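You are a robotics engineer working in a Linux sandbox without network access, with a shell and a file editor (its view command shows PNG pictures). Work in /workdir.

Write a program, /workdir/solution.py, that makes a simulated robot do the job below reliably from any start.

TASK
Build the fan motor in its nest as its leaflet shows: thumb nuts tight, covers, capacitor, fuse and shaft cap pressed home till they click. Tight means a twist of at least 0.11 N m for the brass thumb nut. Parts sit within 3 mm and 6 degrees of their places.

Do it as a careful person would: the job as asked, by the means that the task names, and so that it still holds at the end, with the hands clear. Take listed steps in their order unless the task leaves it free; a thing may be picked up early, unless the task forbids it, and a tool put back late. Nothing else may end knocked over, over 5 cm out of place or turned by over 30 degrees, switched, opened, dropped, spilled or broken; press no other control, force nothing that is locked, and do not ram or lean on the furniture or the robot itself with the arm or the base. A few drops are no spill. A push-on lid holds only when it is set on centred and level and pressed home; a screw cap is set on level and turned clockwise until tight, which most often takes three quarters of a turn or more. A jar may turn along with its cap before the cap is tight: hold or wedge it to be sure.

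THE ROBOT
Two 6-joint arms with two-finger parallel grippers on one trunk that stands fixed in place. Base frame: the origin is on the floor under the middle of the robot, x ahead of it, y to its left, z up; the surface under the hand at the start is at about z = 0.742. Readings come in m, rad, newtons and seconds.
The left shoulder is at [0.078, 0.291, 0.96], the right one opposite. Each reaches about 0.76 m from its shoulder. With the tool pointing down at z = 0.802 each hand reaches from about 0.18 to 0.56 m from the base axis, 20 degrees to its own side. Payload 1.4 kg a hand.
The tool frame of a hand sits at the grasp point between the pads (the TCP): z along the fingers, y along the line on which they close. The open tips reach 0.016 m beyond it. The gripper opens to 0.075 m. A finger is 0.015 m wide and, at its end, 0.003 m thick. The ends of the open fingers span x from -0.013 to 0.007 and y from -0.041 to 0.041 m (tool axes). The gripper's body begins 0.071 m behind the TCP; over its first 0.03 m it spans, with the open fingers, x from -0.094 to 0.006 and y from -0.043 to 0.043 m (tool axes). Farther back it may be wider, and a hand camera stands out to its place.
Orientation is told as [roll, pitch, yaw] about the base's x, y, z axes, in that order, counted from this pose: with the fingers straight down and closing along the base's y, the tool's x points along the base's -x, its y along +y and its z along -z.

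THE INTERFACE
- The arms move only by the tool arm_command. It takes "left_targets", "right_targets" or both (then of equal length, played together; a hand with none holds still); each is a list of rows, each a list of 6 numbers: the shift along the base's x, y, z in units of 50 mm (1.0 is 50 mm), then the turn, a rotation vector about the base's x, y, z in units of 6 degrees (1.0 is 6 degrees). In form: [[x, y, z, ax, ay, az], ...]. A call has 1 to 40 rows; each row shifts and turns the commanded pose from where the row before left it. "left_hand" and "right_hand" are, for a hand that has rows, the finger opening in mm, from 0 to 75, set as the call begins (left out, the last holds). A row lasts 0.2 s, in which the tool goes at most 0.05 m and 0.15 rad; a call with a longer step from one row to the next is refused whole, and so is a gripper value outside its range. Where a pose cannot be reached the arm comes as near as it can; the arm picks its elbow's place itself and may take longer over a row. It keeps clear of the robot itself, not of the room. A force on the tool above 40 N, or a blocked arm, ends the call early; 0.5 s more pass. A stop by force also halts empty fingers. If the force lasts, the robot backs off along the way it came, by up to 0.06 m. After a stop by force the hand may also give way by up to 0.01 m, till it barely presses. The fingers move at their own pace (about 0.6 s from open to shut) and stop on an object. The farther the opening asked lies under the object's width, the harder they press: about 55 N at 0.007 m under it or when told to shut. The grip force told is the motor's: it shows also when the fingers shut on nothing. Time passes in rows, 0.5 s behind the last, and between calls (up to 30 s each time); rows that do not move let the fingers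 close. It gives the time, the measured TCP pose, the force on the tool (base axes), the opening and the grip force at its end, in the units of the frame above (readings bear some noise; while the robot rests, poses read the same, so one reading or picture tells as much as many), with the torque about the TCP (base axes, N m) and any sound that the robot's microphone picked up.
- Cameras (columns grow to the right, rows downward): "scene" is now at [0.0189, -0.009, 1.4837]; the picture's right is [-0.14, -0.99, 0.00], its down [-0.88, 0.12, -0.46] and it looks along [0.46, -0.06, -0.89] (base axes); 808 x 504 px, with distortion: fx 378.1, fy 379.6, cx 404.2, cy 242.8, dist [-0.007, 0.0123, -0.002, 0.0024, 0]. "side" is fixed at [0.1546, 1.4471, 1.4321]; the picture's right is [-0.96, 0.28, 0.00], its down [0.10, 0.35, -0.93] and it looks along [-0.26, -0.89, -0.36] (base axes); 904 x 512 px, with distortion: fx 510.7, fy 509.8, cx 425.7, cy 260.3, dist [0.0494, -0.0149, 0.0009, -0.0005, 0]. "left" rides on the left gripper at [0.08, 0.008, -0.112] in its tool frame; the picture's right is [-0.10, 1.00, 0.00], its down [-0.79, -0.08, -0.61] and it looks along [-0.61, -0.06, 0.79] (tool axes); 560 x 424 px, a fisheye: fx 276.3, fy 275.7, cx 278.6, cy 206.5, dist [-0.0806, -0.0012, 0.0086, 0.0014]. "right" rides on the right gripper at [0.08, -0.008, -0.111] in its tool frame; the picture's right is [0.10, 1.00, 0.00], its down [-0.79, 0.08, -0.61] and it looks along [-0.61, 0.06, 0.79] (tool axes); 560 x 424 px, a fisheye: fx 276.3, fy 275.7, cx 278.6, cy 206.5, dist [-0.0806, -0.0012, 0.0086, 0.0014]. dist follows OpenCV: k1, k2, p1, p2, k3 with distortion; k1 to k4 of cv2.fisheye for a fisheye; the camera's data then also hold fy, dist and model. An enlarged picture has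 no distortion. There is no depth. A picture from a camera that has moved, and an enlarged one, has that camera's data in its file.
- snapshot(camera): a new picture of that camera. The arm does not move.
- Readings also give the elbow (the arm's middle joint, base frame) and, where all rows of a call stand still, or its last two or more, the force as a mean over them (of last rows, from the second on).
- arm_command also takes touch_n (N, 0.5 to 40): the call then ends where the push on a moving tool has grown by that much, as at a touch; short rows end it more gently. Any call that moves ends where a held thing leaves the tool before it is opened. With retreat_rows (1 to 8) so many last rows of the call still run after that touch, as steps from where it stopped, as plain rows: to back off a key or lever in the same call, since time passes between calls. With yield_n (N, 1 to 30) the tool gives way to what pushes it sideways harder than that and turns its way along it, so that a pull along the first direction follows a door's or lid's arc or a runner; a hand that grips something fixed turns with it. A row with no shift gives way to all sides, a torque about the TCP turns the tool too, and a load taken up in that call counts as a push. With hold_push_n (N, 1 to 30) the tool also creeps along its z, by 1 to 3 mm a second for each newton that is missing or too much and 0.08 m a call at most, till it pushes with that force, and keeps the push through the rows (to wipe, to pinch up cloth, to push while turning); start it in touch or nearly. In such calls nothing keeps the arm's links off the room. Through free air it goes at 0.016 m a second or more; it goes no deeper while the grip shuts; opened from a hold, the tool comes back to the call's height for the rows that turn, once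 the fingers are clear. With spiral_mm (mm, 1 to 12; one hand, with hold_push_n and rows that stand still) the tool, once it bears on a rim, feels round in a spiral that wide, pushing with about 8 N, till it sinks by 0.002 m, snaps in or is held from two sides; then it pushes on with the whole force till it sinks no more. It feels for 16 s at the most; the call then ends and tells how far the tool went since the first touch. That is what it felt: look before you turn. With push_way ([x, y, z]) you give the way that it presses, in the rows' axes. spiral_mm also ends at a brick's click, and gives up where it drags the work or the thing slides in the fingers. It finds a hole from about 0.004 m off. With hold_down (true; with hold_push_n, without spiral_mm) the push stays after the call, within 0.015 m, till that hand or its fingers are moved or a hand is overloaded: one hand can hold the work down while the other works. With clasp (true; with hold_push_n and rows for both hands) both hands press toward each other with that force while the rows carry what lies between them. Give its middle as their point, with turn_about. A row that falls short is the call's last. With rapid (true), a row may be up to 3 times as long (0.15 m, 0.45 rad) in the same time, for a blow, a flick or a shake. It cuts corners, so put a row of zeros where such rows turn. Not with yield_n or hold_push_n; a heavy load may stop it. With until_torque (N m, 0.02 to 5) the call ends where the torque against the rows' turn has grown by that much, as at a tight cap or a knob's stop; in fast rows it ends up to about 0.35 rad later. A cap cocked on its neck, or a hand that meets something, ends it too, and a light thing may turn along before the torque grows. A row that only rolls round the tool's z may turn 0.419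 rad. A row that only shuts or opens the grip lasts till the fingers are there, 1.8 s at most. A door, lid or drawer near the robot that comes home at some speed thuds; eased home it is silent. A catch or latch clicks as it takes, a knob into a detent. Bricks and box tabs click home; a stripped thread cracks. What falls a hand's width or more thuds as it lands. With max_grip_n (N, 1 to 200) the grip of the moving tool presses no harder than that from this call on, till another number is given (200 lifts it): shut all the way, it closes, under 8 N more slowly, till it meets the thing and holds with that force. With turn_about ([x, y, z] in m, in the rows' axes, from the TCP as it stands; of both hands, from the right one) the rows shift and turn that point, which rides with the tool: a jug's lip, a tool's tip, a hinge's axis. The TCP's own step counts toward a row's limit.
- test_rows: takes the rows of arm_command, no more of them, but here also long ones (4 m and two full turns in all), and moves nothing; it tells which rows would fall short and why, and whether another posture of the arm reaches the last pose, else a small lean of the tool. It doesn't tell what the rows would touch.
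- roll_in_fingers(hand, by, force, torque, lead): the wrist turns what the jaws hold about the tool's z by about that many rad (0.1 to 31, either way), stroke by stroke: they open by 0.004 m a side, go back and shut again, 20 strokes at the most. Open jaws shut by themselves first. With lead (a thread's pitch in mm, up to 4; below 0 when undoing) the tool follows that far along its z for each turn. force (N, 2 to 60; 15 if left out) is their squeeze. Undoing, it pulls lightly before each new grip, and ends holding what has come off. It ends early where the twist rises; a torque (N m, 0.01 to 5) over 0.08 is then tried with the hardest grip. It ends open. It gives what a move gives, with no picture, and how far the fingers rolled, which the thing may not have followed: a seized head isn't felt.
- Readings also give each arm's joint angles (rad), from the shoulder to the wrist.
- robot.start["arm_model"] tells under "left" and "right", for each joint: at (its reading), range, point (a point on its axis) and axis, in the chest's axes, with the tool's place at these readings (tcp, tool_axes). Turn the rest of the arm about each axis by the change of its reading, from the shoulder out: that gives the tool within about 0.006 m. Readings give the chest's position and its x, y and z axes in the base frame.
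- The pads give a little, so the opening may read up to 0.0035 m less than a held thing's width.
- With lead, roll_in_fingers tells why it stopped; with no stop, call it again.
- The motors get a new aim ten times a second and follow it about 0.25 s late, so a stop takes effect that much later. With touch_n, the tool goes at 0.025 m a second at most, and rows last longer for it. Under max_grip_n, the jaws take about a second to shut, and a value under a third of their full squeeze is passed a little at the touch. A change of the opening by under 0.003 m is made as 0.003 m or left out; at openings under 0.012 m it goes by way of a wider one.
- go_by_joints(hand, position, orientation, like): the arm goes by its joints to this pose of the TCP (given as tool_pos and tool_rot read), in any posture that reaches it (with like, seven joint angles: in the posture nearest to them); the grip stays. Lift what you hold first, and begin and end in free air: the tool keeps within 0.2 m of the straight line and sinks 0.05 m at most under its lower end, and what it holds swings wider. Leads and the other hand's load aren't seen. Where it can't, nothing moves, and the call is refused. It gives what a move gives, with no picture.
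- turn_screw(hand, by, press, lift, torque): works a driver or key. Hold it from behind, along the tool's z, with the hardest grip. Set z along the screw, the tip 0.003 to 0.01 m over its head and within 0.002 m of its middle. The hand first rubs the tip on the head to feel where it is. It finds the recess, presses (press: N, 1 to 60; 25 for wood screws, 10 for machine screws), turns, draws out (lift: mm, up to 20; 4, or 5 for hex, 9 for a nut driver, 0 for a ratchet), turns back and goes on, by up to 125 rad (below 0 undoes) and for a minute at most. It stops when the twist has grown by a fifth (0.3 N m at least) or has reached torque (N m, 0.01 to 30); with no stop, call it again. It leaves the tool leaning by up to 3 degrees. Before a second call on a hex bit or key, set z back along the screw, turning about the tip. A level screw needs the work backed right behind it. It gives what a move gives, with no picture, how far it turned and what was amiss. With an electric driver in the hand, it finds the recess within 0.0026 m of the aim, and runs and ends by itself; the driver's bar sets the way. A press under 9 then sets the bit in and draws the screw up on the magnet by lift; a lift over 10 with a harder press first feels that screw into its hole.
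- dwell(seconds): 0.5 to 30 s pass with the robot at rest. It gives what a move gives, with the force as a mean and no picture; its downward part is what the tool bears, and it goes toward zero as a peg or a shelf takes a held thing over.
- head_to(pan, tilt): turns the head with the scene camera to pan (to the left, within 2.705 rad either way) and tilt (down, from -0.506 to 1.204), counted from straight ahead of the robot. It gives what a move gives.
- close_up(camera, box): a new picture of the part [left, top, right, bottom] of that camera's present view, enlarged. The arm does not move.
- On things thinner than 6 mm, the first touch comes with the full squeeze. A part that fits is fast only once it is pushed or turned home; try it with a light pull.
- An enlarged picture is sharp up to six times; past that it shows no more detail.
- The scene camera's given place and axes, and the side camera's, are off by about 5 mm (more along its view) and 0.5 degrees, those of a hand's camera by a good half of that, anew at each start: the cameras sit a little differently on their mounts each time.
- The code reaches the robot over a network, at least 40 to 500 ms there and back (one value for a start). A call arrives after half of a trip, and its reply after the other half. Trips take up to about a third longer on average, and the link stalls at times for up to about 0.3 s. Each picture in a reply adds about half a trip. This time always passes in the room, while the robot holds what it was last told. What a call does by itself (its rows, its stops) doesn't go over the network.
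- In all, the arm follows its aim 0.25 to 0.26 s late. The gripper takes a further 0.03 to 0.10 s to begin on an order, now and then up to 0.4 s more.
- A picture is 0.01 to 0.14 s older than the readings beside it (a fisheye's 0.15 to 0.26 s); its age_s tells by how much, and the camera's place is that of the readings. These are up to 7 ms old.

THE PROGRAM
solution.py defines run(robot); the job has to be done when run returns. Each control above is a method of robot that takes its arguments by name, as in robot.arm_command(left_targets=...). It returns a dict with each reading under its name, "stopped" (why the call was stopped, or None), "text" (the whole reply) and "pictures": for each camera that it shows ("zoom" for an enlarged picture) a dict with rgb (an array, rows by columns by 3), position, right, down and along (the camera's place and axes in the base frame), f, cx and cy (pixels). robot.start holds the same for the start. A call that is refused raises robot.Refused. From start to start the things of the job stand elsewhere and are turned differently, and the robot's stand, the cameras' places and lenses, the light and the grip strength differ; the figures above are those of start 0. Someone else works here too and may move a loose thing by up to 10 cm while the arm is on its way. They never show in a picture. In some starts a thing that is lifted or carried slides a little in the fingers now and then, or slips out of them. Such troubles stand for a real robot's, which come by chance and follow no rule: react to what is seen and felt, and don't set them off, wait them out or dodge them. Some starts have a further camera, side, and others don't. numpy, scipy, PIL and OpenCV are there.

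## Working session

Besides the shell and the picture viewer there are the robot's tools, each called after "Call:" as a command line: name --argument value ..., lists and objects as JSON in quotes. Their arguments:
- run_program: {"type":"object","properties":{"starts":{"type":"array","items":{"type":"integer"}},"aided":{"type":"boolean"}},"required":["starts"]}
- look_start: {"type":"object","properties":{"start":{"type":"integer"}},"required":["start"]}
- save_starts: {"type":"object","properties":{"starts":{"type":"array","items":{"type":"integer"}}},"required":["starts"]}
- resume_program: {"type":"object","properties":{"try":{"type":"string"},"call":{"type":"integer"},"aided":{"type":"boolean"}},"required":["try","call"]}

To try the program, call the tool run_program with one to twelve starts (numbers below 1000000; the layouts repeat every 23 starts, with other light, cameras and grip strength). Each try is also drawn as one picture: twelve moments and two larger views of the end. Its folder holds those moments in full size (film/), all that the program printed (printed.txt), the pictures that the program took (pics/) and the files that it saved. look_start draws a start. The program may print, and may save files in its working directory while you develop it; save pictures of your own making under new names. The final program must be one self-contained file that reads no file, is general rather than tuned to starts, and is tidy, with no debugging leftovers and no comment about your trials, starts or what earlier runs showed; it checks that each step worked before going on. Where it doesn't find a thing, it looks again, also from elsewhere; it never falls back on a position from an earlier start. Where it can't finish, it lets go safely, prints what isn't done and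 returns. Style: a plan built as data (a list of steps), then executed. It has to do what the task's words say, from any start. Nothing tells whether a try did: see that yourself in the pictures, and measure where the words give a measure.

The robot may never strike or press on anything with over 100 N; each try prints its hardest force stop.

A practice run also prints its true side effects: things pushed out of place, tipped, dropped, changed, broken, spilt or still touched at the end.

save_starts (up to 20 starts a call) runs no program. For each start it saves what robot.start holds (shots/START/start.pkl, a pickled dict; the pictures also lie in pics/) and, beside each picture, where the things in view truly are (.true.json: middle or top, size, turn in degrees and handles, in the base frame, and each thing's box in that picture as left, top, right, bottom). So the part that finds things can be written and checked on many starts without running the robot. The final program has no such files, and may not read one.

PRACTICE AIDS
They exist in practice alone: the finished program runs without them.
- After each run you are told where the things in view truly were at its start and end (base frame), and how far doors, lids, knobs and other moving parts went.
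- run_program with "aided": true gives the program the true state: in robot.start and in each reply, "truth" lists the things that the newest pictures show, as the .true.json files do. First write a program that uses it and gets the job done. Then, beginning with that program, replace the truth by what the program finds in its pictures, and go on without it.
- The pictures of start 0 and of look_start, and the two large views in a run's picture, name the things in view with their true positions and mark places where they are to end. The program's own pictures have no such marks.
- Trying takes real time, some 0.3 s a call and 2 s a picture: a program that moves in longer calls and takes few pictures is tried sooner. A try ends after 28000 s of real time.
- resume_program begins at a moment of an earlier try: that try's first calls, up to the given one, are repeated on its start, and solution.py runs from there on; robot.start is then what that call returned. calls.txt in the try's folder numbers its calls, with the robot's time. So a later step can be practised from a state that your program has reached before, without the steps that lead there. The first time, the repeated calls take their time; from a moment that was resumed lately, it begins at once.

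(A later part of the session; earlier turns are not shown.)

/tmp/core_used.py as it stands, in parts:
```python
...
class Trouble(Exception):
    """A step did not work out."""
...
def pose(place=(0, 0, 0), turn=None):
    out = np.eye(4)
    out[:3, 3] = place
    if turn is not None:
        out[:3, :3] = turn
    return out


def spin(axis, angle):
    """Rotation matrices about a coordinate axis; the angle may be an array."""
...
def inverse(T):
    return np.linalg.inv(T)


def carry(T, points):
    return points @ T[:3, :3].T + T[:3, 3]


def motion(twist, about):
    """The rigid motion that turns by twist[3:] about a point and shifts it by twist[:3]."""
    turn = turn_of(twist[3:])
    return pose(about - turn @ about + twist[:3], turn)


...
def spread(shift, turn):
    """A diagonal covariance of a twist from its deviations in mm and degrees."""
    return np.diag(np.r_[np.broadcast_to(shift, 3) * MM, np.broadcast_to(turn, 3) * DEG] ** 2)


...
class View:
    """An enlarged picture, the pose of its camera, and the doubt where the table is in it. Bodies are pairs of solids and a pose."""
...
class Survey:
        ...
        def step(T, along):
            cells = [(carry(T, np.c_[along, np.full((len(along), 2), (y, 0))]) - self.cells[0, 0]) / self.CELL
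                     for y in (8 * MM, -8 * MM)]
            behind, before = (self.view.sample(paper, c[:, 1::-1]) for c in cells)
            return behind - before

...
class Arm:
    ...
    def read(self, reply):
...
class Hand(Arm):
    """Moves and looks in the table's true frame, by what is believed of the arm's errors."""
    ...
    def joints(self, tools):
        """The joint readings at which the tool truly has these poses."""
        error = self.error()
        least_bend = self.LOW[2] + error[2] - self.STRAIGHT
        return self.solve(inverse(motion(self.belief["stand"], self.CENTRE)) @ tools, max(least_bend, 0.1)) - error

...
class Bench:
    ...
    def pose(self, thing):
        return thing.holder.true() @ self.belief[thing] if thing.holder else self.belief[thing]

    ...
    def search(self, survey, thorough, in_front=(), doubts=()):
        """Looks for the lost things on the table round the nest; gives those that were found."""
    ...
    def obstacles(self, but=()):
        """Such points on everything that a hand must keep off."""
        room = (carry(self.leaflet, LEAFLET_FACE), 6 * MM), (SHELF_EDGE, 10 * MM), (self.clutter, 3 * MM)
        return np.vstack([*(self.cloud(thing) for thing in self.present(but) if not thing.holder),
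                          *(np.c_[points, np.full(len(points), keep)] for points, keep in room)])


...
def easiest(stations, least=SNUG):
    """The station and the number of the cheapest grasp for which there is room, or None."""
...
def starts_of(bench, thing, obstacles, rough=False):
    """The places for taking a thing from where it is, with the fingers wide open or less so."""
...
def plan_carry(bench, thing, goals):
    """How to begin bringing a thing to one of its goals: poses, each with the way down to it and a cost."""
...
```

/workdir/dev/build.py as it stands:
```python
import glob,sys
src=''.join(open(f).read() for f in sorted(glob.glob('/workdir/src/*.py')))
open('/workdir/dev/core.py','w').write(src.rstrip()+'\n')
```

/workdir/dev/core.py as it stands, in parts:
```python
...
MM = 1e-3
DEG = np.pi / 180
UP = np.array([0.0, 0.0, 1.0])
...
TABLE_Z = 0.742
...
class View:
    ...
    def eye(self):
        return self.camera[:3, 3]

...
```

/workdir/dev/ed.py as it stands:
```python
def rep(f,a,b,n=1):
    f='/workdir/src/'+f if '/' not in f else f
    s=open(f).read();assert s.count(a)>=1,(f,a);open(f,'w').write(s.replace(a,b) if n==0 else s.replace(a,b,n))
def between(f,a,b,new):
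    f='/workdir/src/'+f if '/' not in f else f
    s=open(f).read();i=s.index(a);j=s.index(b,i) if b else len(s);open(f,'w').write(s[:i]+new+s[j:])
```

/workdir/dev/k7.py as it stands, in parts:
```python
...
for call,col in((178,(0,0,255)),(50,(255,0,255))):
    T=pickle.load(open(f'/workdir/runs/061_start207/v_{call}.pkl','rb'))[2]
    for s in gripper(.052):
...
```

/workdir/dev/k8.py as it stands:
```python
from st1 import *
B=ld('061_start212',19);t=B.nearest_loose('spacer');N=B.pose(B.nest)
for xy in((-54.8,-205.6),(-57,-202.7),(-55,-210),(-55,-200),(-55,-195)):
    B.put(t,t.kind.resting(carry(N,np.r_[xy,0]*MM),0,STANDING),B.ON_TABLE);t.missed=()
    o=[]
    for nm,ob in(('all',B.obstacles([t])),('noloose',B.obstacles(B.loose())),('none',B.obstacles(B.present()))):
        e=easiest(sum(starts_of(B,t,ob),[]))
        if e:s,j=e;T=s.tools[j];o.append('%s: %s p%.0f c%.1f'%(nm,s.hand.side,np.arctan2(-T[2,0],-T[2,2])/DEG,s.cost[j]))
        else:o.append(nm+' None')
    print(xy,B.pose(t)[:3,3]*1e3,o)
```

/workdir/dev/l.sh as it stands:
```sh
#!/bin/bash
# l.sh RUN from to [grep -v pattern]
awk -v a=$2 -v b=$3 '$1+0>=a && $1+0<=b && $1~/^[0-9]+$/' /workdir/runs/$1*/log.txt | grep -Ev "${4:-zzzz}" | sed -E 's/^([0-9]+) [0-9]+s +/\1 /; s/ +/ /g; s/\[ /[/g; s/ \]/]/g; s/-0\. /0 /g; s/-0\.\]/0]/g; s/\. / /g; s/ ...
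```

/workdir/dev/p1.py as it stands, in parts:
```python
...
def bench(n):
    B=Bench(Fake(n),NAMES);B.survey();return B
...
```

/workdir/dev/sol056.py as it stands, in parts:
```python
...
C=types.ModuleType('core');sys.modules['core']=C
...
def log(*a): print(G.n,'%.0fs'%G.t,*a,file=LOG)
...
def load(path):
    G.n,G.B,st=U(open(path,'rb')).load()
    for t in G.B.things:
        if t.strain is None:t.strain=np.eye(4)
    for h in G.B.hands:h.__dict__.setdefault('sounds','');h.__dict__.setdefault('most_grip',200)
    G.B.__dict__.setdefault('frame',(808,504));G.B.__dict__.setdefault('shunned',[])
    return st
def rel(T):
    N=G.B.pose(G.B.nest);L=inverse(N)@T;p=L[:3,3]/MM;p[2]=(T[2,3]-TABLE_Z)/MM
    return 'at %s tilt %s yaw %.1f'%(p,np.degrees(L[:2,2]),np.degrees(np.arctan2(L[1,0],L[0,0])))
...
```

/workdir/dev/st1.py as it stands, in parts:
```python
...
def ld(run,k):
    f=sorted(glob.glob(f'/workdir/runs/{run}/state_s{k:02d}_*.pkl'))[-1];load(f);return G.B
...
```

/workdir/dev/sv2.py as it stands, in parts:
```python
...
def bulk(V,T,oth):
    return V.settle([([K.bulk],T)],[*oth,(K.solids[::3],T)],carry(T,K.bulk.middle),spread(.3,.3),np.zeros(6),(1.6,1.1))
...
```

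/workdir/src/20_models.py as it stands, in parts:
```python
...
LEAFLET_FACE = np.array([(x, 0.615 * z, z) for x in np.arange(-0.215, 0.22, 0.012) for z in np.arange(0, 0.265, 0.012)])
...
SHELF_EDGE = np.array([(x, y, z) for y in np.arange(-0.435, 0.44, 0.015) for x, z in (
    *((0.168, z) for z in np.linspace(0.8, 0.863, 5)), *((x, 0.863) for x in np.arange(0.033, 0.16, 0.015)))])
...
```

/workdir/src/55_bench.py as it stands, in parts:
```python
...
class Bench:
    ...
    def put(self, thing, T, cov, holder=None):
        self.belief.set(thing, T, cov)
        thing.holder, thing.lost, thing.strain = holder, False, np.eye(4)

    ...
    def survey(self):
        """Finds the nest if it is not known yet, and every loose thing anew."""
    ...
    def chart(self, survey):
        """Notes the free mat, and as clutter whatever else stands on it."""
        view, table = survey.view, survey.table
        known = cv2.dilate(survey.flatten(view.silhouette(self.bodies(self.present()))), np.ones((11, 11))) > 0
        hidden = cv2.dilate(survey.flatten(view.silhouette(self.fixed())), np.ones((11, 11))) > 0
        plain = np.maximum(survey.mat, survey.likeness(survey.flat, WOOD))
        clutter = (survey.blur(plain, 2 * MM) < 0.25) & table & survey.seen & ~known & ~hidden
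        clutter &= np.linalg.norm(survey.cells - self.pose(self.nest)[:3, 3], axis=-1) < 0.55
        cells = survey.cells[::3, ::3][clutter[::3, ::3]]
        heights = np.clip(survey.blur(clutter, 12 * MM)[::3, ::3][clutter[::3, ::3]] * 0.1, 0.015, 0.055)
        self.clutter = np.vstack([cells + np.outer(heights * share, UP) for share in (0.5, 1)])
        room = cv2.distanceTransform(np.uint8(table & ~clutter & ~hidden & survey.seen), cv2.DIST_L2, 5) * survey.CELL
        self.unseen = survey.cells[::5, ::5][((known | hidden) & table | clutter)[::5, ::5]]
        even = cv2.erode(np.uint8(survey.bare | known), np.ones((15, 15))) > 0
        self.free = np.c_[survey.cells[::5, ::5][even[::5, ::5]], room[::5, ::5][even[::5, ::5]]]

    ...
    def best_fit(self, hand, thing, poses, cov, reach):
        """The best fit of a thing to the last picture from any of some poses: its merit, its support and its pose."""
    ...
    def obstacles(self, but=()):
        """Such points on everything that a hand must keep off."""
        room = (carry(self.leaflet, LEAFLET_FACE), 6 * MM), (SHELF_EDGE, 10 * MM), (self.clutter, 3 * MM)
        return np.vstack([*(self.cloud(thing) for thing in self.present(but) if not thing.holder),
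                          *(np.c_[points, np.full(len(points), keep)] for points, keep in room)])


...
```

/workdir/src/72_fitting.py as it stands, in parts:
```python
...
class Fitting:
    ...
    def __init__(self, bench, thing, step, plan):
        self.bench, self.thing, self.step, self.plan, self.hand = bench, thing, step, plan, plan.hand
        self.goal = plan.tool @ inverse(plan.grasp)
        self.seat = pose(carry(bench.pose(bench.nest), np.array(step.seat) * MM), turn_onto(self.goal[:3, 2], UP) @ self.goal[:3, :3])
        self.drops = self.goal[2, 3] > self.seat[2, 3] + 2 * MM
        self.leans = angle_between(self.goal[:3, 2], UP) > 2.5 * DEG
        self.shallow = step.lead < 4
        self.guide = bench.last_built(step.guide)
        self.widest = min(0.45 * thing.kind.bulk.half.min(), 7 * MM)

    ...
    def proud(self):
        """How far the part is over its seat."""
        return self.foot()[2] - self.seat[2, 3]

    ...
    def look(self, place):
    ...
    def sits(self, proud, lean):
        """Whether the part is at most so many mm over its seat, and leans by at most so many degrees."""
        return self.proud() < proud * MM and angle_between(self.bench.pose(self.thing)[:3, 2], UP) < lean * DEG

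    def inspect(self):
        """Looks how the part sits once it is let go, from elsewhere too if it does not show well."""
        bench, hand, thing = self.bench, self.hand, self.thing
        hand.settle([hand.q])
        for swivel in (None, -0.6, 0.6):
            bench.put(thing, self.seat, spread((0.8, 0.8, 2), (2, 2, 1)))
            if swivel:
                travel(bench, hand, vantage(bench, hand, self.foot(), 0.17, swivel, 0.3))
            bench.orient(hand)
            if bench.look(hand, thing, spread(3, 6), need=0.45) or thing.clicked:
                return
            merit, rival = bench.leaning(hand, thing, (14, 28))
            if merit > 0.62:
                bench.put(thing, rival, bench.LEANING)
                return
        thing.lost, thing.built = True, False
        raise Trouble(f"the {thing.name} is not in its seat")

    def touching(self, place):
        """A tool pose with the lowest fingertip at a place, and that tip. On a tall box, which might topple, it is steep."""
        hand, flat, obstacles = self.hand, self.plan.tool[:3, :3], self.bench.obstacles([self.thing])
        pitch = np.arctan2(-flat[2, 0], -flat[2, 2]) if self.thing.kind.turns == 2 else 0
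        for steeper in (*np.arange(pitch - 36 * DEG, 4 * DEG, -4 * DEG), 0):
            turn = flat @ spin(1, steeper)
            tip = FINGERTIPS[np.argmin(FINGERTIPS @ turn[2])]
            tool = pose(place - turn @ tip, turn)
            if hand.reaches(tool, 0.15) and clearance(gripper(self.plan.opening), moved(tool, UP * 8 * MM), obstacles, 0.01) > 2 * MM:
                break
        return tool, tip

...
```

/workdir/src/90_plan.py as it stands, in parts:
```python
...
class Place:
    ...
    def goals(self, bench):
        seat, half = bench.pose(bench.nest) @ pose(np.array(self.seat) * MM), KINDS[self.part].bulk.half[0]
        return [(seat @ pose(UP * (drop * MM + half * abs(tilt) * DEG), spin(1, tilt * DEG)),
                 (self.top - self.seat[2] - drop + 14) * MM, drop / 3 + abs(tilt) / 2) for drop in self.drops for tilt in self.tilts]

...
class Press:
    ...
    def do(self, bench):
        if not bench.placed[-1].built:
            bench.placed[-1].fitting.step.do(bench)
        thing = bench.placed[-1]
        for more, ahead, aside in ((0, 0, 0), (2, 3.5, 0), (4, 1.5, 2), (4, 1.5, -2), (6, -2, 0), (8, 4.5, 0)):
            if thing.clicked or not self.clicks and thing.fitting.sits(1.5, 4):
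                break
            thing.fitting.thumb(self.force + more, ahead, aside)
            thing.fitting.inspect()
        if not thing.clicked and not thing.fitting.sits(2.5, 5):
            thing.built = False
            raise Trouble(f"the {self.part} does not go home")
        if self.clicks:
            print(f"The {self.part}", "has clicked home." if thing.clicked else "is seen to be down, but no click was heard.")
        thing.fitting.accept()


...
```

```bash
cd /workdir; python - <<'E'
import glob,re
for d in sorted(glob.glob('runs/061_*')+glob.glob('runs/056_*')+glob.glob('runs/047_*')):
    L=open(d+'/log.txt').read().split('==== STEP ')
    out=[]
    for k in(3,5):
        s=[x for x in L if x.startswith('%d '%k)];p=[x for x in L if x.startswith('%d '%(k+1))]
        if not s:continue
        ls=s[0].split('\n');i=[j for j,l in enumerate(ls) if 'enter.rub' in l]
        f=lambda l:' '.join(re.search(r'at \[(.*?)\] tilt \[(.*?)\]',l).expand(r'\1|\2').split())
        seen=[l for l in ls[i[-1]:] if re.search('see (fuse|capacitor) ok',l)]
        out.append('n%d rub %s  saw %s  insp %s  th%d'%(len(i),f(ls[i[-1]]).split('|')[0],f(seen[0]) if len(seen)>1 else '-',f(seen[-1]) if seen else '-',p[0].count('thumb.rub') if p else -1))
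    print(d[5:].replace('start',''),out[-1])
E
```

```text
047_161 n1 rub 67.2 -1.2 14.7  saw 66.6 -0.6 14.8|-2.7 0.2  insp 65.8 -0.2 13.3|-0.8 -0.1  th0
047_163 n1 rub 66. -0. 15.5  saw 65.7 -0.7 16.2|7.8 0.3  insp 65.5 0.4 14.9|0.2 0.  th1
047_166 n1 rub 65.8 -0.9 14.   saw 66.6 -0.4 14.4|-0.5 0.  insp 66. -0.2 12.6|1.3 0.3  th0
047_168 n4 rub 66.2 -1.6 15.3  saw 65.5 -0.8 15.6| 8. -0.6  insp 65.5 -0.9 15. |0.2 2.1  th1
047_171 n1 rub 65.3 -0.6 15.4  saw 65.6 -0.9 16.2|8.1 0.  insp 65.9 -0.2 14.8|-0.2 1.5  th1
047_173 n1 rub 65.2 -0.4 17.6  saw 65.4 -0.4 16.4|8.4 0.8  insp 65.5 1.5 14.8| 0.8 -1.  th1
047_174 n1 rub 65.4 -1.8 15.4  saw 65.5 -1.2 15.9|7.8 0.2  insp 65.6 1.2 14.8| 1.1 -1.1  th1
047_175 n1 rub 65.3 -0.5 14.   saw 66.4 0.3 13.7|-2.9 -0.6  insp 66. -0.2 13. |-0.8 0.1  th0
047_180 n1 rub 65.4 -2.2 13.4  saw 66.1 -1.2 14.4|8.1 0.7  insp 66. -0.1 14.8| 0.5 -0.2  th2
047_181 n1 rub 65.3 -1.3 15.6  saw 65.6 -1.5 16.3|8.4 0.3  insp 65.5 0.7 14.3| 1. -0.4  th1
047_182 n1 rub 66.5 0.7 14.6  saw 65.3 -0.2 14.8| 0.3 -0.3  insp 66.8 -0.1 13. |-0.1 0.1  th0
047_183 n1 rub 64.7 -1.3 15.4  saw 65.5 -1.1 16.2|8.3 0.4  insp 65.4 0.4 14.6| 1.2 -0.5  th1
056_185 n1 rub 66.5 0.2 14.8  saw 66.3 0.2 14.7|-0.4 -0.5  insp 66. -0. 13.6|0.1 0.2  th0
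056_187 n3 rub 65.9 -0.3 14.6  saw 66.4 -0. 14.7|-0.3 0.3  insp 65.6 -0. 13.2|0.1 0.4  th0
056_188 n1 rub 66.8 -0.7 14.4  saw 66.7 0. 14.4|-1. -0.7  insp 65.6 -0.3 13.9|0.3 1.3  th0
056_190 n1 rub 65.8 0.2 15.2  saw 66.1 0.1 15.2|-0.4 0.2  insp 66.6 0.2 13. | 0.1 -0.2  th0
056_192 n1 rub 66.5 0.4 15.   saw 66.3 0.2 14.5|-0.3 0.2  insp 65.5 0. 14.4|0.2 1.  th0
056_193 n4 rub 65.5 -0. 15.4  saw 65.3 -0.1 15.2|0.1 0.1  insp 65.8 0.2 12.1| 2.1 -0.4  th0
056_195 n1 rub 66.5 0. 16.3  saw 66.6 0.4 16.3|0.1 0.1  insp 66. -0.7 12.7|0.3 0.3  th0
056_199 n1 rub 66.8 0.1 15.5  saw 65.6 -0.2 15.7| 0.3 -0.1  insp 65.6 -0.3 13. |0.4 0.6  th0
056_200 n1 rub 66.5 0.1 15.2  saw 65.7 -0.7 16.2|7.6 0.3  insp 65.6 -0.4 15.2|1.7 0.5  th1
056_202 n2 rub 66.7 0.9 14.2  saw 66.1 -0.3 14.2|0.1 0.  insp 66.9 -0.3 13.8|-0.6 0.1  th4
056_203 n2 rub 65.6 -1.5 15.4  saw 65.6 -1.3 15.7|8. 0.4  insp 65.7 -0.4 14.6|-0.1 0.6  th1
056_205 n1 rub 65.9 0. 16.7  saw 66.1 0. 16. |-0. -0.1  insp 63.9 -1.6 8.4|0.8 0.2  th0
061_207 n1 rub 66.7 -1.2 14.7  saw 66.9 -0.2 14.4|-3.1 0.3  insp 66. 0.1 14.2|-0.9 0.1  th1
061_209 n1 rub 65.3 -1. 16.2  saw 65.5 -1.1 16.7| 8.2 -0.  insp 64.7 0.4 17.7|2.3 2.  th12
061_210 n1 rub 66.7 1.1 14.7  saw 66.8 0.6 14.6|0.1 0.3  insp 65.7 0.2 13.1|0.2 0.1  th0
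061_212 n1 rub 67.2 -0.6 14.5  saw 66.5 -0.2 14.7|-0.7 -0.4  insp 65. -0.3 12.6|5. 0.9  th0
061_214 n2 rub 66. -1.9 16.8  saw 66.2 -2.1 17.2| 7.3 -0.1  insp 65.4 0.2 14.6| 0.8 -0.1  th1
061_217 n1 rub 64.8 -0.3 15.2  saw 65.6 -0.2 15.8| 8. -0.  insp 65.4 -0.2 15.1|0.7 1.5  th1
061_219 n3 rub 66.2 -0.7 15.6  saw 65.3 -0.2 15.7|8. 0.2  insp 65.7 0. 15.2|-0.1 1.8  th1
061_220 n1 rub 65.7 -0.9 15.8  saw 65.5 -1.2 16.7| 7.6 -0.2  insp 65.5 -0.2 14.5|0.4 0.2  th1
061_221 n1 rub 67.1 -0.9 16.   saw 67.2 -0.4 15.1|-2.7 0.1  insp 66.1 -0.1 13. |-0.9 0.3  th0
061_224 n1 rub 65.6 -0.8 15.4  saw 65.6 -0.7 16.2| 7.8 -0.1  insp 65.3 -4.5 17.5|3.4 3.1  th1
061_227 n1 rub 66. -1. 15.4  saw 65.6 -1.1 16.3|7.9 0.1  insp 65.9 0.7 14.4|-0. -0.3  th1
061_229 n1 rub 65.8 -1. 15.2  saw 65.4 -0.7 16. |7.9 0.1  insp 65.8 -0.1 15.2|-0.2 2.  th1
```

```bash
cd /workdir; bash dev/l.sh 061_start209 334 512 'see nest|press|thumb|inspect|home_in' | cut -c1-130; sed -n 146,235p src/55_bench.py; sed -n 150,153p src/20_models.py; sed -n '/def slack/,/^$/p' src/45_arm.py
```

```text
334 see capacitor ok sup 0.62 n280 d [3.6 -0.1 6] [0.1 0.2 2.4] at [68.4 2 19] tilt [0.3 0.1] yaw -177.8
351 see capacitor NO sup 0.45 n185 d [0.6 -1.8 -6.7] [4.7 3.9 -0.5] at [66 0 13] tilt [0 0] yaw -180.0
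351 see capacitor NO sup 0.41 n202 d [-8.6 4.3 -3.1] [-0.2 4.5 0.1] at [66 0 13] tilt [0 0] yaw -180.0
353 r travel.settle 36 tcp [430 -98 837.1] F [0.3 -0.7 -0.2] w24.0 g0 
355 see capacitor ok sup 0.52 n120 d [0.6 -0.4 -10.2] [4.3 6 -1] at [64.9 -0.3 3.1] tilt [7.1 1.2] yaw 179.0
357 r travel.settle 30 tcp [557.9 -88 845.4] F [2 0.4 0.4] w24.0 g0 
375 see capacitor NO sup 0.37 n168 d [1.9 -3.1 -7.3] [5.9 5.2 -0.1] at [66 0 13] tilt [0 0] yaw -180.0
375 see capacitor NO sup 0.40 n197 d [-7.9 4.4 -3] [1.3 3.3 0.3] at [66 0 13] tilt [0 0] yaw -180.0
377 r travel.settle 30 tcp [431.4 -95.5 840.7] F [1.1 0.1 0] w24.0 g0 
379 see capacitor NO sup 0.37 n161 d [-1.9 -6.7 -0.4] [1.7 -4.8 0.5] at [66 0 13] tilt [0 0] yaw -180.0
379 see capacitor ok sup 0.56 n155 d [-7.3 -0.6 -4.8] [7 10.1 -2.8] at [58.6 -5.7 7.9] tilt [12 2] yaw 176.9
381 r travel.settle 30 tcp [553.1 -84.1 857.2] F [-0.1 -0.4 -0.2] w24.0 g0 
399 see capacitor NO sup 0.42 n153 d [1.6 -3.1 -7.8] [4.2 4 0.4] at [66 0 13] tilt [0 0] yaw -180.0
399 see capacitor NO sup 0.40 n222 d [0 -6.3 1.5] [8.3 -2.1 -1.5] at [66 0 13] tilt [0 0] yaw -180.0
401 r travel.settle 36 tcp [431 -96.8 842.6] F [0.3 -0.3 0.2] w24.0 g0 
403 see capacitor NO sup 0.37 n131 d [-0.6 0 -8] [2.6 1.6 0.7] at [66 0 13] tilt [0 0] yaw -180.0
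403 see capacitor ok sup 0.56 n151 d [-8.4 -1.1 -4.1] [7 10 -2.5] at [58.2 -6.8 8.5] tilt [12 2] yaw 177.2
405 r travel.settle 30 tcp [556.1 -88.9 863.2] F [-2 -0.7 -0.7] w24.0 g0 
423 see capacitor NO sup 0.44 n187 d [2 -3.2 -8.1] [3.2 2.5 -0.2] at [66 0 13] tilt [0 0] yaw -180.0
423 see capacitor NO sup 0.39 n210 d [-7.8 3.8 -3.1] [2 2.1 -0.1] at [66 0 13] tilt [0 0] yaw -180.0
425 r travel.settle 37 tcp [429.6 -96.7 838.7] F [0.4 -0.2 -0.3] w24.0 g0 
427 see capacitor NO sup 0.46 n127 d [0.5 -1.4 -10] [3.4 5.2 -0.8] at [66 0 13] tilt [0 0] yaw -180.0
427 see capacitor ok sup 0.60 n137 d [-7.6 -1.3 -4.8] [6.9 9.9 -2.8] at [58.8 -6.4 7.9] tilt [11.8 1.9] yaw 176.9
429 r travel.settle 32 tcp [550.2 -87.9 855.7] F [1.8 0.6 0.6] w24.0 g0 
448 see capacitor NO sup 0.42 n158 d [1.8 -3.1 -8] [4.6 4 0.5] at [66 0 13] tilt [0 0] yaw -180.0
448 see capacitor ok sup 0.45 n236 d [-3.5 -10.7 -0.7] [8.6 -6.4 -0.6] at [70.7 -7 12.1] tilt [1.6 -10.5] yaw 179.6
467 see capacitor ok sup 0.53 n196 d [1.9 -3.5 -7.7] [3.9 3.5 0.2] at [68.2 -0.9 5.4] tilt [5.2 -0.2] yaw -179.8
467 PRINT Trouble: the capacitor does not go home
468 r clear_hands.park 26 tcp [114.3 -511.5 1000.4] F [2.1 -1.6 0.3] w24.0 g0 
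472 SURVEY lost []
472 PLAN capacitor None
472 PLAN capacitor None
472 PLAN capacitor None
472 PLAN capacitor None
472 PLAN capacitor right pitch 45>45 final True cost 22.4 open 53 goal at [-24.1 -159.5 9] tilt [56.9 6.4] yaw 150.0
475 r travel.settle 44 tcp [750.3 -282.3 830.8] F [-0.8 -0.3 0.1] w53.0 g0 
476 see capacitor NO sup 0.34 n161 d [-7.2 -3.7 -10.2] [-0.1 1.3 -3] at [390.8 35.8 9] tilt [25.5 -51.3] yaw 79.9
476 see capacitor NO sup 0.31 n160 d [-8 -4.4 -10] [0.5 1 -8.2] at [390.8 35.8 9] tilt [25.5 -51.3] yaw 79.9
476 PRINT Trouble: the capacitor is not where it was
477 r clear_hands.park 30 tcp [109.9 -508.8 999.3] F [0 2.2 -1.4] w53.0 g0 
481 SURVEY lost ['capacitor']
483 r travel.settle 38 tcp [642.3 -317.1 813.1] F [1.2 -0.6 -1.1] w53.0 g0 
485 r travel.park 23 tcp [110.3 -515 1000.5] F [0.9 -2 0.3] w53.0 g0 
487 l travel.settle 35 tcp [481.2 238.8 791.2] F [-1.1 0 0.3] w36.0 g0 
489 l travel.park 20 tcp [103 510.6 992.9] F [0.2 -0.2 -0.5] w36.0 g0 
491 r travel.settle 38 tcp [447.5 -105.4 864.4] F [0.8 1.2 0.9] w53.0 g0 
493 r travel.park 23 tcp [110.5 -511.9 1001.3] F [0.1 -0.7 0] w53.0 g0 
496 l travel.settle 41 tcp [584.8 116.8 870.6] F [1.5 -1 0.7] w36.0 g0 
498 l travel.park 26 tcp [101.1 505.8 995.1] F [-1 -1.4 -1.3] w36.0 g0 
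500 r travel.settle 39 tcp [584.3 -179 839.5] F [-0.8 0.5 -1.1] w53.0 g0 
502 r travel.park 24 tcp [110.8 -514.3 1000.5] F [-0.4 -1.8 0.8] w53.0 g0 
504 l travel.settle 35 tcp [400.8 160.6 858.2] F [0.5 0.5 -0.4] w36.0 g0 
505 PLAN capacitor left pitch 2>2 final False cost 19.8 open 52 goal at [-194 132.4 9] tilt [-33.3 46.6] yaw -40.6
507 l travel.settle 23 tcp [422.2 279.5 794.9] F [-0.1 -0.2 0] w52.0 g0 
508 see capacitor NO sup 0.35 n188 d [3.4 5.5 -2.2] [0.2 0.1 -0.3] at [-301.2 160.4 9] tilt [57.3 0.4] yaw 2.9
508 see capacitor NO sup 0.34 n220 d [-23.3 -9 1.7] [0.2 0.4 -0.9] at [-301.2 160.4 9] tilt [57.3 0.4] yaw 2.9
508 PRINT Trouble: the capacitor is not where it was
509 l clear_hands.park 22 tcp [102.7 514.9 995.7] F [0.6 1 0.3] w52.0 g0 
        view.camera, T = hand.camera(), self.pose(thing)
        about = carry(T, thing.kind.middle)
        rates = self.belief.rates([*hand.errors, thing], lambda: twist_of(
            view.camera @ inverse(hand.camera()) @ self.pose(thing) @ inverse(T), about))
        prior = rates @ self.belief.cov @ rates.T + spread(0.1, 0.1)
        reach = 3 * np.sqrt(np.linalg.eigvalsh(prior[:3, :3])[-1])
        search = reach if reach * view.f / np.linalg.norm(about - view.eye) > 14 else 0
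        return view.fit(self.bodies(self.group(thing)), self.in_the_way(hand, view, thing), about, prior, search), rates, prior

    def study(self, hand, view, thing, need=0.5):
        """Lets the belief learn from a hand's picture of a thing; gives the share of its edges that are there, if enough are."""
        fit, rates, prior = self.match(hand, view, thing)
        if fit.support < need:
            return 0.0
        ray = np.r_[fit.about - view.eye, 0, 0, 0] * 0.08 * MM / thing.kind.bulk.half.max()
        blur = np.eye(6) + fit.gain @ (spread(0.08, 0.1) + np.outer(ray, ray))
        gain = np.linalg.solve(blur, fit.gain)
        mean = twist_of(fit.motion, fit.about)
        mean = prior @ np.linalg.solve(np.eye(6) + gain @ prior, np.linalg.solve(blur, (np.linalg.inv(prior) + fit.gain) @ mean))
        self.belief.absorb(rates, prior, mean, gain)
        view.camera = hand.camera()
        return fit.support

    def look(self, hand, thing, doubt=None, margin=10 * MM, need=0.5):
        """Takes a picture of a thing and studies it; if it does not fit as expected, once more with `doubt` added to its pose."""
        view = self.view = hand.picture(carry(self.pose(thing), thing.kind.corners), margin)
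        seen = self.study(hand, view, thing)
        if not seen and doubt is not None:
            self.belief.loosen(thing, doubt)
            seen = self.study(hand, view, thing, need)
        return seen

    def choose(self, hand, thing, poses, cov, need=0.5):
        """Takes a picture of a thing that may have any of some poses, and studies it from the one that fits best."""
        view = self.view = hand.picture(np.vstack([carry(T, thing.kind.corners) for T in poses]), 10 * MM)
        supports = []
        for T in poses:
            self.put(thing, T, cov)
            supports.append(self.match(hand, view, thing)[0].support)
        self.put(thing, poses[np.argmax(supports)], cov)
        return self.study(hand, view, thing, need)

    def best_fit(self, hand, thing, poses, cov, reach):
        """The best fit of a thing to the last picture from any of some poses: its merit, its support and its pose."""
        view, others, fits = self.view, self.in_the_way(hand, self.view, thing), []
        edges = max(len(view.edges(self.bodies([thing]), others)[0]), 100)
        for T in poses:
            fit = view.fit([(thing.kind.solids, T @ thing.strain)], others, carry(T, thing.kind.middle), cov, reach)
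            fits.append((fit.support * min(1, fit.count / edges) ** 0.5, fit.support, fit.motion @ T))
        return max(fits, key=lambda fit: fit[0])

    def leaning(self, hand, thing, angles):
        """The merit and the pose of a thing's best fit to the last picture, if it may lean any way by about one of some angles."""
        T = self.pose(thing)
        leans = [UP * 0, *(way * angle * DEG for angle in angles for way in spin(2, np.arange(6) * np.pi / 3)[:, 0])]
        poses = [motion(np.r_[0, 0, 0, lean], carry(T, thing.kind.middle)) @ T for lean in leans]
        return self.best_fit(hand, thing, poses, spread((5, 5, 3), 5), 14 * MM)[::2]

    def on_table(self, hand, thing):
        """The support and the pose of a thing's best fit to the last picture, if it may rest on the table in any attitude."""
        view, kind, T = self.view, thing.kind, self.pose(thing)
        taken = np.vstack([self.cloud(self.nest)[:, :3], *(carry(self.pose(one), one.kind.bulk.middle) for one in self.present([thing]))])
        fits = view.resting_fits(kind, view.project(carry(T, kind.bulk.middle)), self.in_the_way(hand, view, thing), kind.attitudes, 22 * MM)
        return max((fit for fit in fits if np.linalg.norm(carry(fit[1], kind.bulk.middle) - taken, axis=1).min() > 10 * MM),
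                   key=lambda fit: fit[0], default=(0, T))

    def recognise(self, hand, thing):
        """Looks at a loose thing; tells whether it rests as was believed, and puts the belief right if not."""
        kind, perched = thing.kind, self.perched(thing)
        seen = self.look(hand, thing, self.ON_TABLE * 4, 22 * MM, 0.45)
        T, rivals = self.pose(thing), []
        if seen < 0.75 and not perched:
            support, rival = self.on_table(hand, thing)
            if not seen or kind.attitude(rival) != kind.attitude(T):
                rivals.append((support - 0.08, rival, self.ON_TABLE))
        if seen < 0.6 and kind.radius < 0.035:
            merit, rival = self.leaning(hand, thing, (12, 26) if perched else (11,))
            sunk = TABLE_Z - carry(rival, kind.corners)[:, 2].min()
            rivals.append((merit - 0.14, moved(rival, UP * sunk * (not perched)), self.LEANING))
        merit, rival, cov = max(rivals, key=lambda one: one[0], default=(0, T, None))
        as_believed = merit <= max(seen, 0.5)
        if not as_believed:
            self.put(thing, rival, cov)
            thing.sure = thing.sure if cov is self.LEANING else 0.0
        elif not seen:
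            self.doubts.append((kind, carry(T, kind.bulk.middle)))
            thing.hidden, thing.lost = False, True
            raise Trouble(f"the {thing.name} is not where it was")
        return self.read_marks(hand, thing) and as_believed

SHELF = Hull(list(itertools.product((-110, 168), (-435, 435), (800, 863))))
SHELF_EDGE = np.array([(x, y, z) for y in np.arange(-0.435, 0.44, 0.015) for x, z in (
    *((0.168, z) for z in np.linspace(0.8, 0.863, 5)), *((x, 0.863) for x in np.arange(0.033, 0.16, 0.015)))])

    def slack(self, q):
        """How far the joints are from their nearest limit."""
        return np.minimum(q - self.LOW, self.HIGH - q).min(-1)
```

```bash
cd /workdir/dev; grep -n '"stand"' ../src/50_hand.py ../src/45_arm.py; cat > k9.py <<'E'
from st1 import *
tr={207:(440,16),209:(512,-32),210:(489.5,-33),212:(390,-284.5),214:(546.5,75),217:(512,-32),219:(547,-67),220:(512,110),221:(589,66),224:(512,-32),227:(512,39),229:(547,-67)}
for s,p in tr.items():
    o=[]
    for k in(3,7,18):
        B=ld('061_start%d'%s,k);N=B.pose(B.nest)[:3,3]
        o.append((carry(inverse(motion(B.belief['stand'],np.zeros(3))),N)[:2]*1e3-p))
    print(s,'frame off',N[:2]*1e3-p,'after correction',*o)
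E
python k9.py; cd ..; python - <<'E'
import glob,re
o=[]
for d in sorted(glob.glob('runs/061_*')+glob.glob('runs/056_*')+glob.glob('runs/047_*')):
    L=open(d+'/log.txt').read().split('==== STEP ')
    s=[x for x in L if x.startswith('3 ')];p=[x for x in L if x.startswith('4 ')]
    if 'snap' in s[0]:continue
    f=lambda l:' '.join(re.search(r'sup (\S+).*at \[(.*?)\] tilt \[(.*?)\]',l).expand(r'\1 \2|\3').split())
    print(d[5:],f([l for l in s[0].split('\n') if 'see fuse ok' in l][-1]),p[0].count('thumb.rub'))
E
```

```text
../src/50_hand.py:26:        self.errors = ["stand", self.offsets, self.wander, self.play, self.mount]
../src/50_hand.py:39:        return motion(self.belief["stand"], self.CENTRE) @ self.tool((self.q if q is None else q) + self.error())
../src/50_hand.py:45:        return self.solve(inverse(motion(self.belief["stand"], self.CENTRE)) @ tools, max(least_bend, 0.1)) - error
207 frame off [9.  7.7] after correction [  6.6 -12.5] [  5.7 -16.7] [  6.1 -18.5]
209 frame off [-3.  -3.9] after correction [ -2.  -13.4] [  1.  -11.2] [  0.5 -11.2]
210 frame off [-1.3 -1.5] after correction [12.7 -7. ] [11.1 -8.7] [12.7 -6.6]
212 frame off [-11.2   9.1] after correction [ 2.4 14. ] [ 5.5 15.5] [ 5.8 14.8]
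214 frame off [-0.6  5. ] after correction [3.4 9.2] [3.3 7.7] [ 0.9 14.4]
217 frame off [-5.   5.7] after correction [-5.4 -5.7] [-4.4 -4.9] [-3.8 -6.1]
219 frame off [-4.2  1.4] after correction [ 1.2 26.1] [ 3.3 28.6] [ 4.7 30.2]
220 frame off [10.   4.3] after correction [8.5 2.2] [ 7.8 -0.8] [8.4 0.6]
221 frame off [1.3 0.6] after correction [-6.8  9.8] [-2.6 -0.1] [-2.9 -0.3]
224 frame off [ 6.7 11.1] after correction [  5.4 -15.6] [  5.2 -18.8] [  5.9 -21.1]
227 frame off [-0.1 -6.8] after correction [ -6.8 -16.8] [ -6.  -13.4] [ -4.3 -18.1]
229 frame off [-2.2  3.9] after correction [ -1.5 -13.8] [ -1.8 -17.1] [ -1.7 -21.5]
056_start185 0.65 -66.1 -0. 14.4|-0.1 -0.6 1
056_start202 0.79 -65.7 -0.1 14.4| 0.4 -0.1 2
```

```bash
cd /workdir/dev; sed -i 's/np.zeros(3))),N)/Hand.CENTRE)),N)/' k9.py; python k9.py; grep -n "CENTRE =" ../src/*.py
```

```text
207 frame off [9.  7.7] after correction [ 6.6 -6.5] [ 5.7 -4.8] [ 5.8 -7. ]
209 frame off [-3.  -3.9] after correction [-2.  -7.6] [-0.2 -4.4] [-0.9 -4. ]
210 frame off [-1.3 -1.5] after correction [12.5 -3.4] [10.6 -4.8] [12.1 -2.5]
212 frame off [-11.2   9.1] after correction [2.1 6.7] [2.9 7.6] [2.9 7.9]
214 frame off [-0.6  5. ] after correction [3.4 7.2] [2.9 5.5] [0.7 7.7]
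217 frame off [-5.   5.7] after correction [-5.3 -1. ] [-6.  0.] [-6.   0.5]
219 frame off [-4.2  1.4] after correction [ 1.4 12.9] [ 2.4 11.6] [ 3.9 14.8]
220 frame off [10.   4.3] after correction [8.6 1.7] [ 6.9 -0.3] [ 6.4 -0.3]
221 frame off [1.3 0.6] after correction [-6.6  3.8] [-2.9 -1. ] [-3.9 -0.3]
224 frame off [ 6.7 11.1] after correction [ 5.7 -7.4] [ 5.5 -9. ] [  6.1 -10.2]
227 frame off [-0.1 -6.8] after correction [-6.7 -5.8] [-7.1 -4. ] [-7.8 -4.8]
229 frame off [-2.2  3.9] after correction [-1.4 -7.9] [-2.7 -9.6] [-4.  -9.9]
../src/50_hand.py:18:    CENTRE = np.array([0.5, 0, TABLE_Z])
```

```bash
cd /workdir/dev && cp -r ../src /tmp/src_061 && python - <<'E'
from ed import *
rep('55_bench.py','''        self.clutter = np.vstack([cells + np.outer(heights * share, UP) for share in (0.5, 1)])
''','''        outlines = cv2.findContours(np.uint8(clutter), cv2.RETR_EXTERNAL, cv2.CHAIN_APPROX_NONE)[0]
        rims = [survey.cells[one[::3, 0, 1], one[::3, 0, 0]] for one in outlines if min(cv2.minAreaRect(one)[1]) * survey.CELL > 0.06]
        self.clutter = np.vstack([*(cells + np.outer(heights * share, UP) for share in (0.5, 1)),
                                  *(rim + (view.eye - rim) * 0.045 / (view.eye[2] - TABLE_Z) for rim in rims)])
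''')
rep('55_bench.py','''"""Notes the free mat, and as clutter whatever else stands on it."""''','''"""Notes the free mat, and as clutter whatever else stands on it. What is wide may have a raised rim."""''')
rep('55_bench.py','''        """Such points on everything that a hand must keep off."""
        room = (carry(self.leaflet, LEAFLET_FACE), 6 * MM), (SHELF_EDGE, 10 * MM), (self.clutter, 3 * MM)''','''        """Such points on everything that a hand must keep off. The robot's shelf is midway between where head and arms put it."""
        shelf = carry(motion(self.belief["stand"] / 2, Hand.CENTRE), SHELF_EDGE)
        room = (carry(self.leaflet, LEAFLET_FACE), 6 * MM), (shelf, 6 * MM), (self.clutter, 3 * MM)''')
rep('72_fitting.py','''            if bench.look(hand, thing, spread(3, 6), need=0.45) or thing.clicked:
                return
''','''            seen = bench.look(hand, thing, spread(3, 6), need=0.45)
            if seen < 0.62 and self.is_box and not thing.clicked:
                self.check_upright(max(seen + 0.12, 0.62))
            if seen or thing.clicked:
                return
''')
rep('72_fitting.py','''    def inspect(self):''','''    def shaky(self):
        """Whether a box stands on its socket's rim, where a push would topple it, and can be taken up again."""
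        return self.is_box and self.proud() > 3.7 * MM and plan_carry(self.bench, self.thing, self.step.goals(self.bench))

    def check_upright(self, need):
        """Makes sure that the last picture does not show the box lying on its socket."""
        kind = self.thing.kind
        poses = [self.seat @ pose((side * shift * MM, 0, kind.bulk.half[0] + 3 * MM), spin(1, side * fall * DEG)) @ pose(-kind.middle)
                 for side in (1, -1) for shift in (0, 8, 16) for fall in (75, 90, 105)]
        merit, _, rival = self.bench.best_fit(self.hand, self.thing, poses, spread((5, 5, 3), 6), 14 * MM)
        if merit > need:
            self.bench.put(self.thing, rival, self.bench.LEANING)
            self.thing.built, self.thing.sure = False, 0.0
            raise Trouble(f"the {self.thing.name} has fallen over")

    def inspect(self):''')
rep('72_fitting.py','''        self.shallow = step.lead < 4
''','''        self.shallow, self.is_box = step.lead < 4, thing.kind.turns == 2
''')
rep('72_fitting.py','''if self.thing.kind.turns == 2 else 0''','''if self.is_box else 0''')
rep('90_plan.py','''            if thing.clicked or not self.clicks and thing.fitting.sits(1.5, 4):''','''            if thing.clicked or thing.fitting.shaky() or not self.clicks and thing.fitting.sits(1.5, 4):''')
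E
grep -n "turns=" ../src/20_models.py | cut -c1-60; cd ..; python dev/build.py; cd dev; cat > k10.py <<'E'
from st1 import *
import time
R='/workdir/runs/061_start209/'
pit=lambda T:np.arctan2(-T[2,0],-T[2,2])/DEG
for call in(174,209,334,351,355,375,403,467):
    B=ld('061_start209',6);t=B.placed[-1];F=t.fitting;F.is_box=True
    pic,cam,tool,w,_,_=pickle.load(open(R+f'v_{call}.pkl','rb'));pic['rgb']=cv2.imread(R+f'raw_{call}.png')[...,::-1].copy()
    B.view=View(pic,cam);F.hand.q=F.hand.joints(tool);t0=time.time()
    if call==174:print('shaky',bool(F.shaky()))
    B.put(t,F.seat,B.LEANING)
    bf=B.best_fit;res=[]
    B.best_fit=lambda *a:(res.append(bf(*a)),res[-1])[1]
    try:F.check_upright(.62)
    except Trouble as e:
        p=C.plan_carry(B,t,F.step.goals(B));print('   plan',p and (p.hand.side,round(pit(B.pose(t)@p.grasp)),p.cost))
    print(call,'%.2f %.2f'%res[0][:2],rel(res[0][2]@pose(t.kind.middle)),'%.1fs'%(time.time()-t0))
E
python k10.py; python k8.py
```

```text
110:            (WOOD, STEEL), turns=1)
116:                   (((100, 50, 20), (215, 125, 62)), BLA
122:                   (STEEL,), holds=(20.3,), jaws=(21.1, 
130:    "capacitor": Kind([Prism((9, 19), (0, 30), 0.9, beve
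133:                 holds=(9,), jaws=(14, 22), turns=2, thu
145:                  (WOOD,), holds=(28, 35), jaws=(52.2, 5
shaky False
174 0.52 0.60 at [65.3  0.3 17. ] tilt [-57.1  -0. ] yaw 130.4 1.3s
209 0.56 0.56 at [65.5 -7.8 28.8] tilt [57.3 -0.1] yaw -74.8 1.2s
334 0.54 0.54 at [65.4 -7.2 26.9] tilt [-57.2   0.1] yaw 127.2 1.2s
   plan None
351 0.68 0.68 at [65.7 -9.  37.8] tilt [-57.2  -0.3] yaw -103.4 1.3s
355 0.61 0.70 at [61.3 -0.3 26.4] tilt [55.3 -1.2] yaw 1.9 1.2s
375 0.60 0.60 at [66.2 -4.1 38.3] tilt [-57.2   0.6] yaw 152.7 1.2s
403 0.56 0.64 at [62.4 -0.1 25.7] tilt [55.4 -0.7] yaw 2.4 1.2s
467 0.61 0.75 at [63.3 -5.1 32.1] tilt [55.5 -0. ] yaw 27.9 1.3s
(-54.8, -205.6) [ 173.2 -220.8  742. ] ['all: right p-36 c3.1', 'noloose: right p-36 c3.1', 'none: right p-36 c1.9']
(-57, -202.7) [ 176.1 -218.6  742. ] ['all: right p-32 c1.7', 'noloose: right p-32 c1.7', 'none: right p-32 c1.6']
(-55, -210) [ 168.8 -220.6  742. ] ['all: right p-28 c8.0', 'noloose: right p-28 c8.0', 'none: right p-40 c3.2']
(-55, -200) [ 178.8 -220.6  742. ] ['all: right p-32 c1.8', 'noloose: right p-32 c1.8', 'none: right p-32 c1.6']
(-55, -195) [ 183.8 -220.6  742. ] ['all: right p-28 c1.5', 'noloose: right p-28 c1.5', 'none: right p-28 c1.4']
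```

```bash
cd /workdir/dev && python - <<'E'
from ed import *
rep('72_fitting.py','''            seen = bench.look(hand, thing, spread(3, 6), need=0.45)
            if seen < 0.62 and self.is_box and not thing.clicked:
                self.check_upright(max(seen + 0.12, 0.62))
            if seen or thing.clicked:
                return
''','''            if bench.look(hand, thing, spread(3, 6), need=0.45) or thing.clicked:
                return
''')
s=open('../src/72_fitting.py').read();a=s.index('    def check_upright');b=s.index('    def inspect(self):');open('../src/72_fitting.py','w').write(s[:a]+s[b:])
E
cd ..; python dev/build.py; cd dev; cat > k10.py <<'E'
from st1 import *
import time
pit=lambda T:np.arctan2(-T[2,0],-T[2,2])/DEG
for run in(209,224,214,219,220,207):
    B=ld('061_start%d'%run,6);t=B.placed[-1];F=t.fitting;F.is_box=True;N=B.pose(B.nest);o=[]
    print(run,t.name,rel(B.pose(t)),'%.1f'%(F.proud()/MM))
    for p,tl in(((64.7,.4,17.7),(2.3,2)),((65.7,1.1,18),(.5,-3.6)),((68.4,2,19),(.3,.1)),((66,0,17),(0,0))):
        B.put(t,N@pose(np.array(p)*MM,spin(1,tl[0]*DEG)@spin(0,-tl[1]*DEG)),B.LEANING)
        e=easiest(sum(starts_of(B,t,B.obstacles([t])),[]));p=C.plan_carry(B,t,F.step.goals(B))
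        o.append((e and round(e[0].cost[e[1]],1),p and (p.hand.side[0],round(pit(B.pose(t)@p.grasp)),round(p.width/MM),round(p.cost,1))))
    print('  ',str(o).replace('np.float64',''))
E
timeout 200 python k10.py
```

```text
209 capacitor at [64.7  0.4 17.7] tilt [2.3 2. ] yaw -178.7 4.7
   [(None, None), ((2.3), ('r', 15, 38, (14.4))), (None, None), (None, None)]
224 capacitor at [65.3 -4.5 17.5] tilt [3.4 3.1] yaw 2.4 4.5
   [(None, None), ((2.9), ('r', 15, 38, (15.1))), (None, None), (None, None)]
214 capacitor at [65.4  0.2 14.6] tilt [ 0.8 -0.1] yaw -178.8 1.6
   [(None, None), (None, None), (None, None), (None, None)]
219 capacitor at [65.7  0.  15.2] tilt [-0.1  1.8] yaw 179.8 2.2
   [(None, None), (None, None), (None, None), (None, None)]
220 capacitor at [65.5 -0.2 14.5] tilt [0.4 0.2] yaw 179.8 1.5
   [(None, None), ((4.2), ('l', 19, 38, (17.1))), ((2.4), ('l', 20, 38, (15.3))), (None, None)]
207 capacitor at [66.   0.1 14.2] tilt [-0.9  0.1] yaw 179.6 1.2
   [((0.4), ('r', 34, 38, (3.6))), ((0.4), ('r', 33, 38, (3.5))), ((0.3), ('r', 32, 38, (3.5))), ((0.3), ('r', 32, 38, (3.5)))]
```

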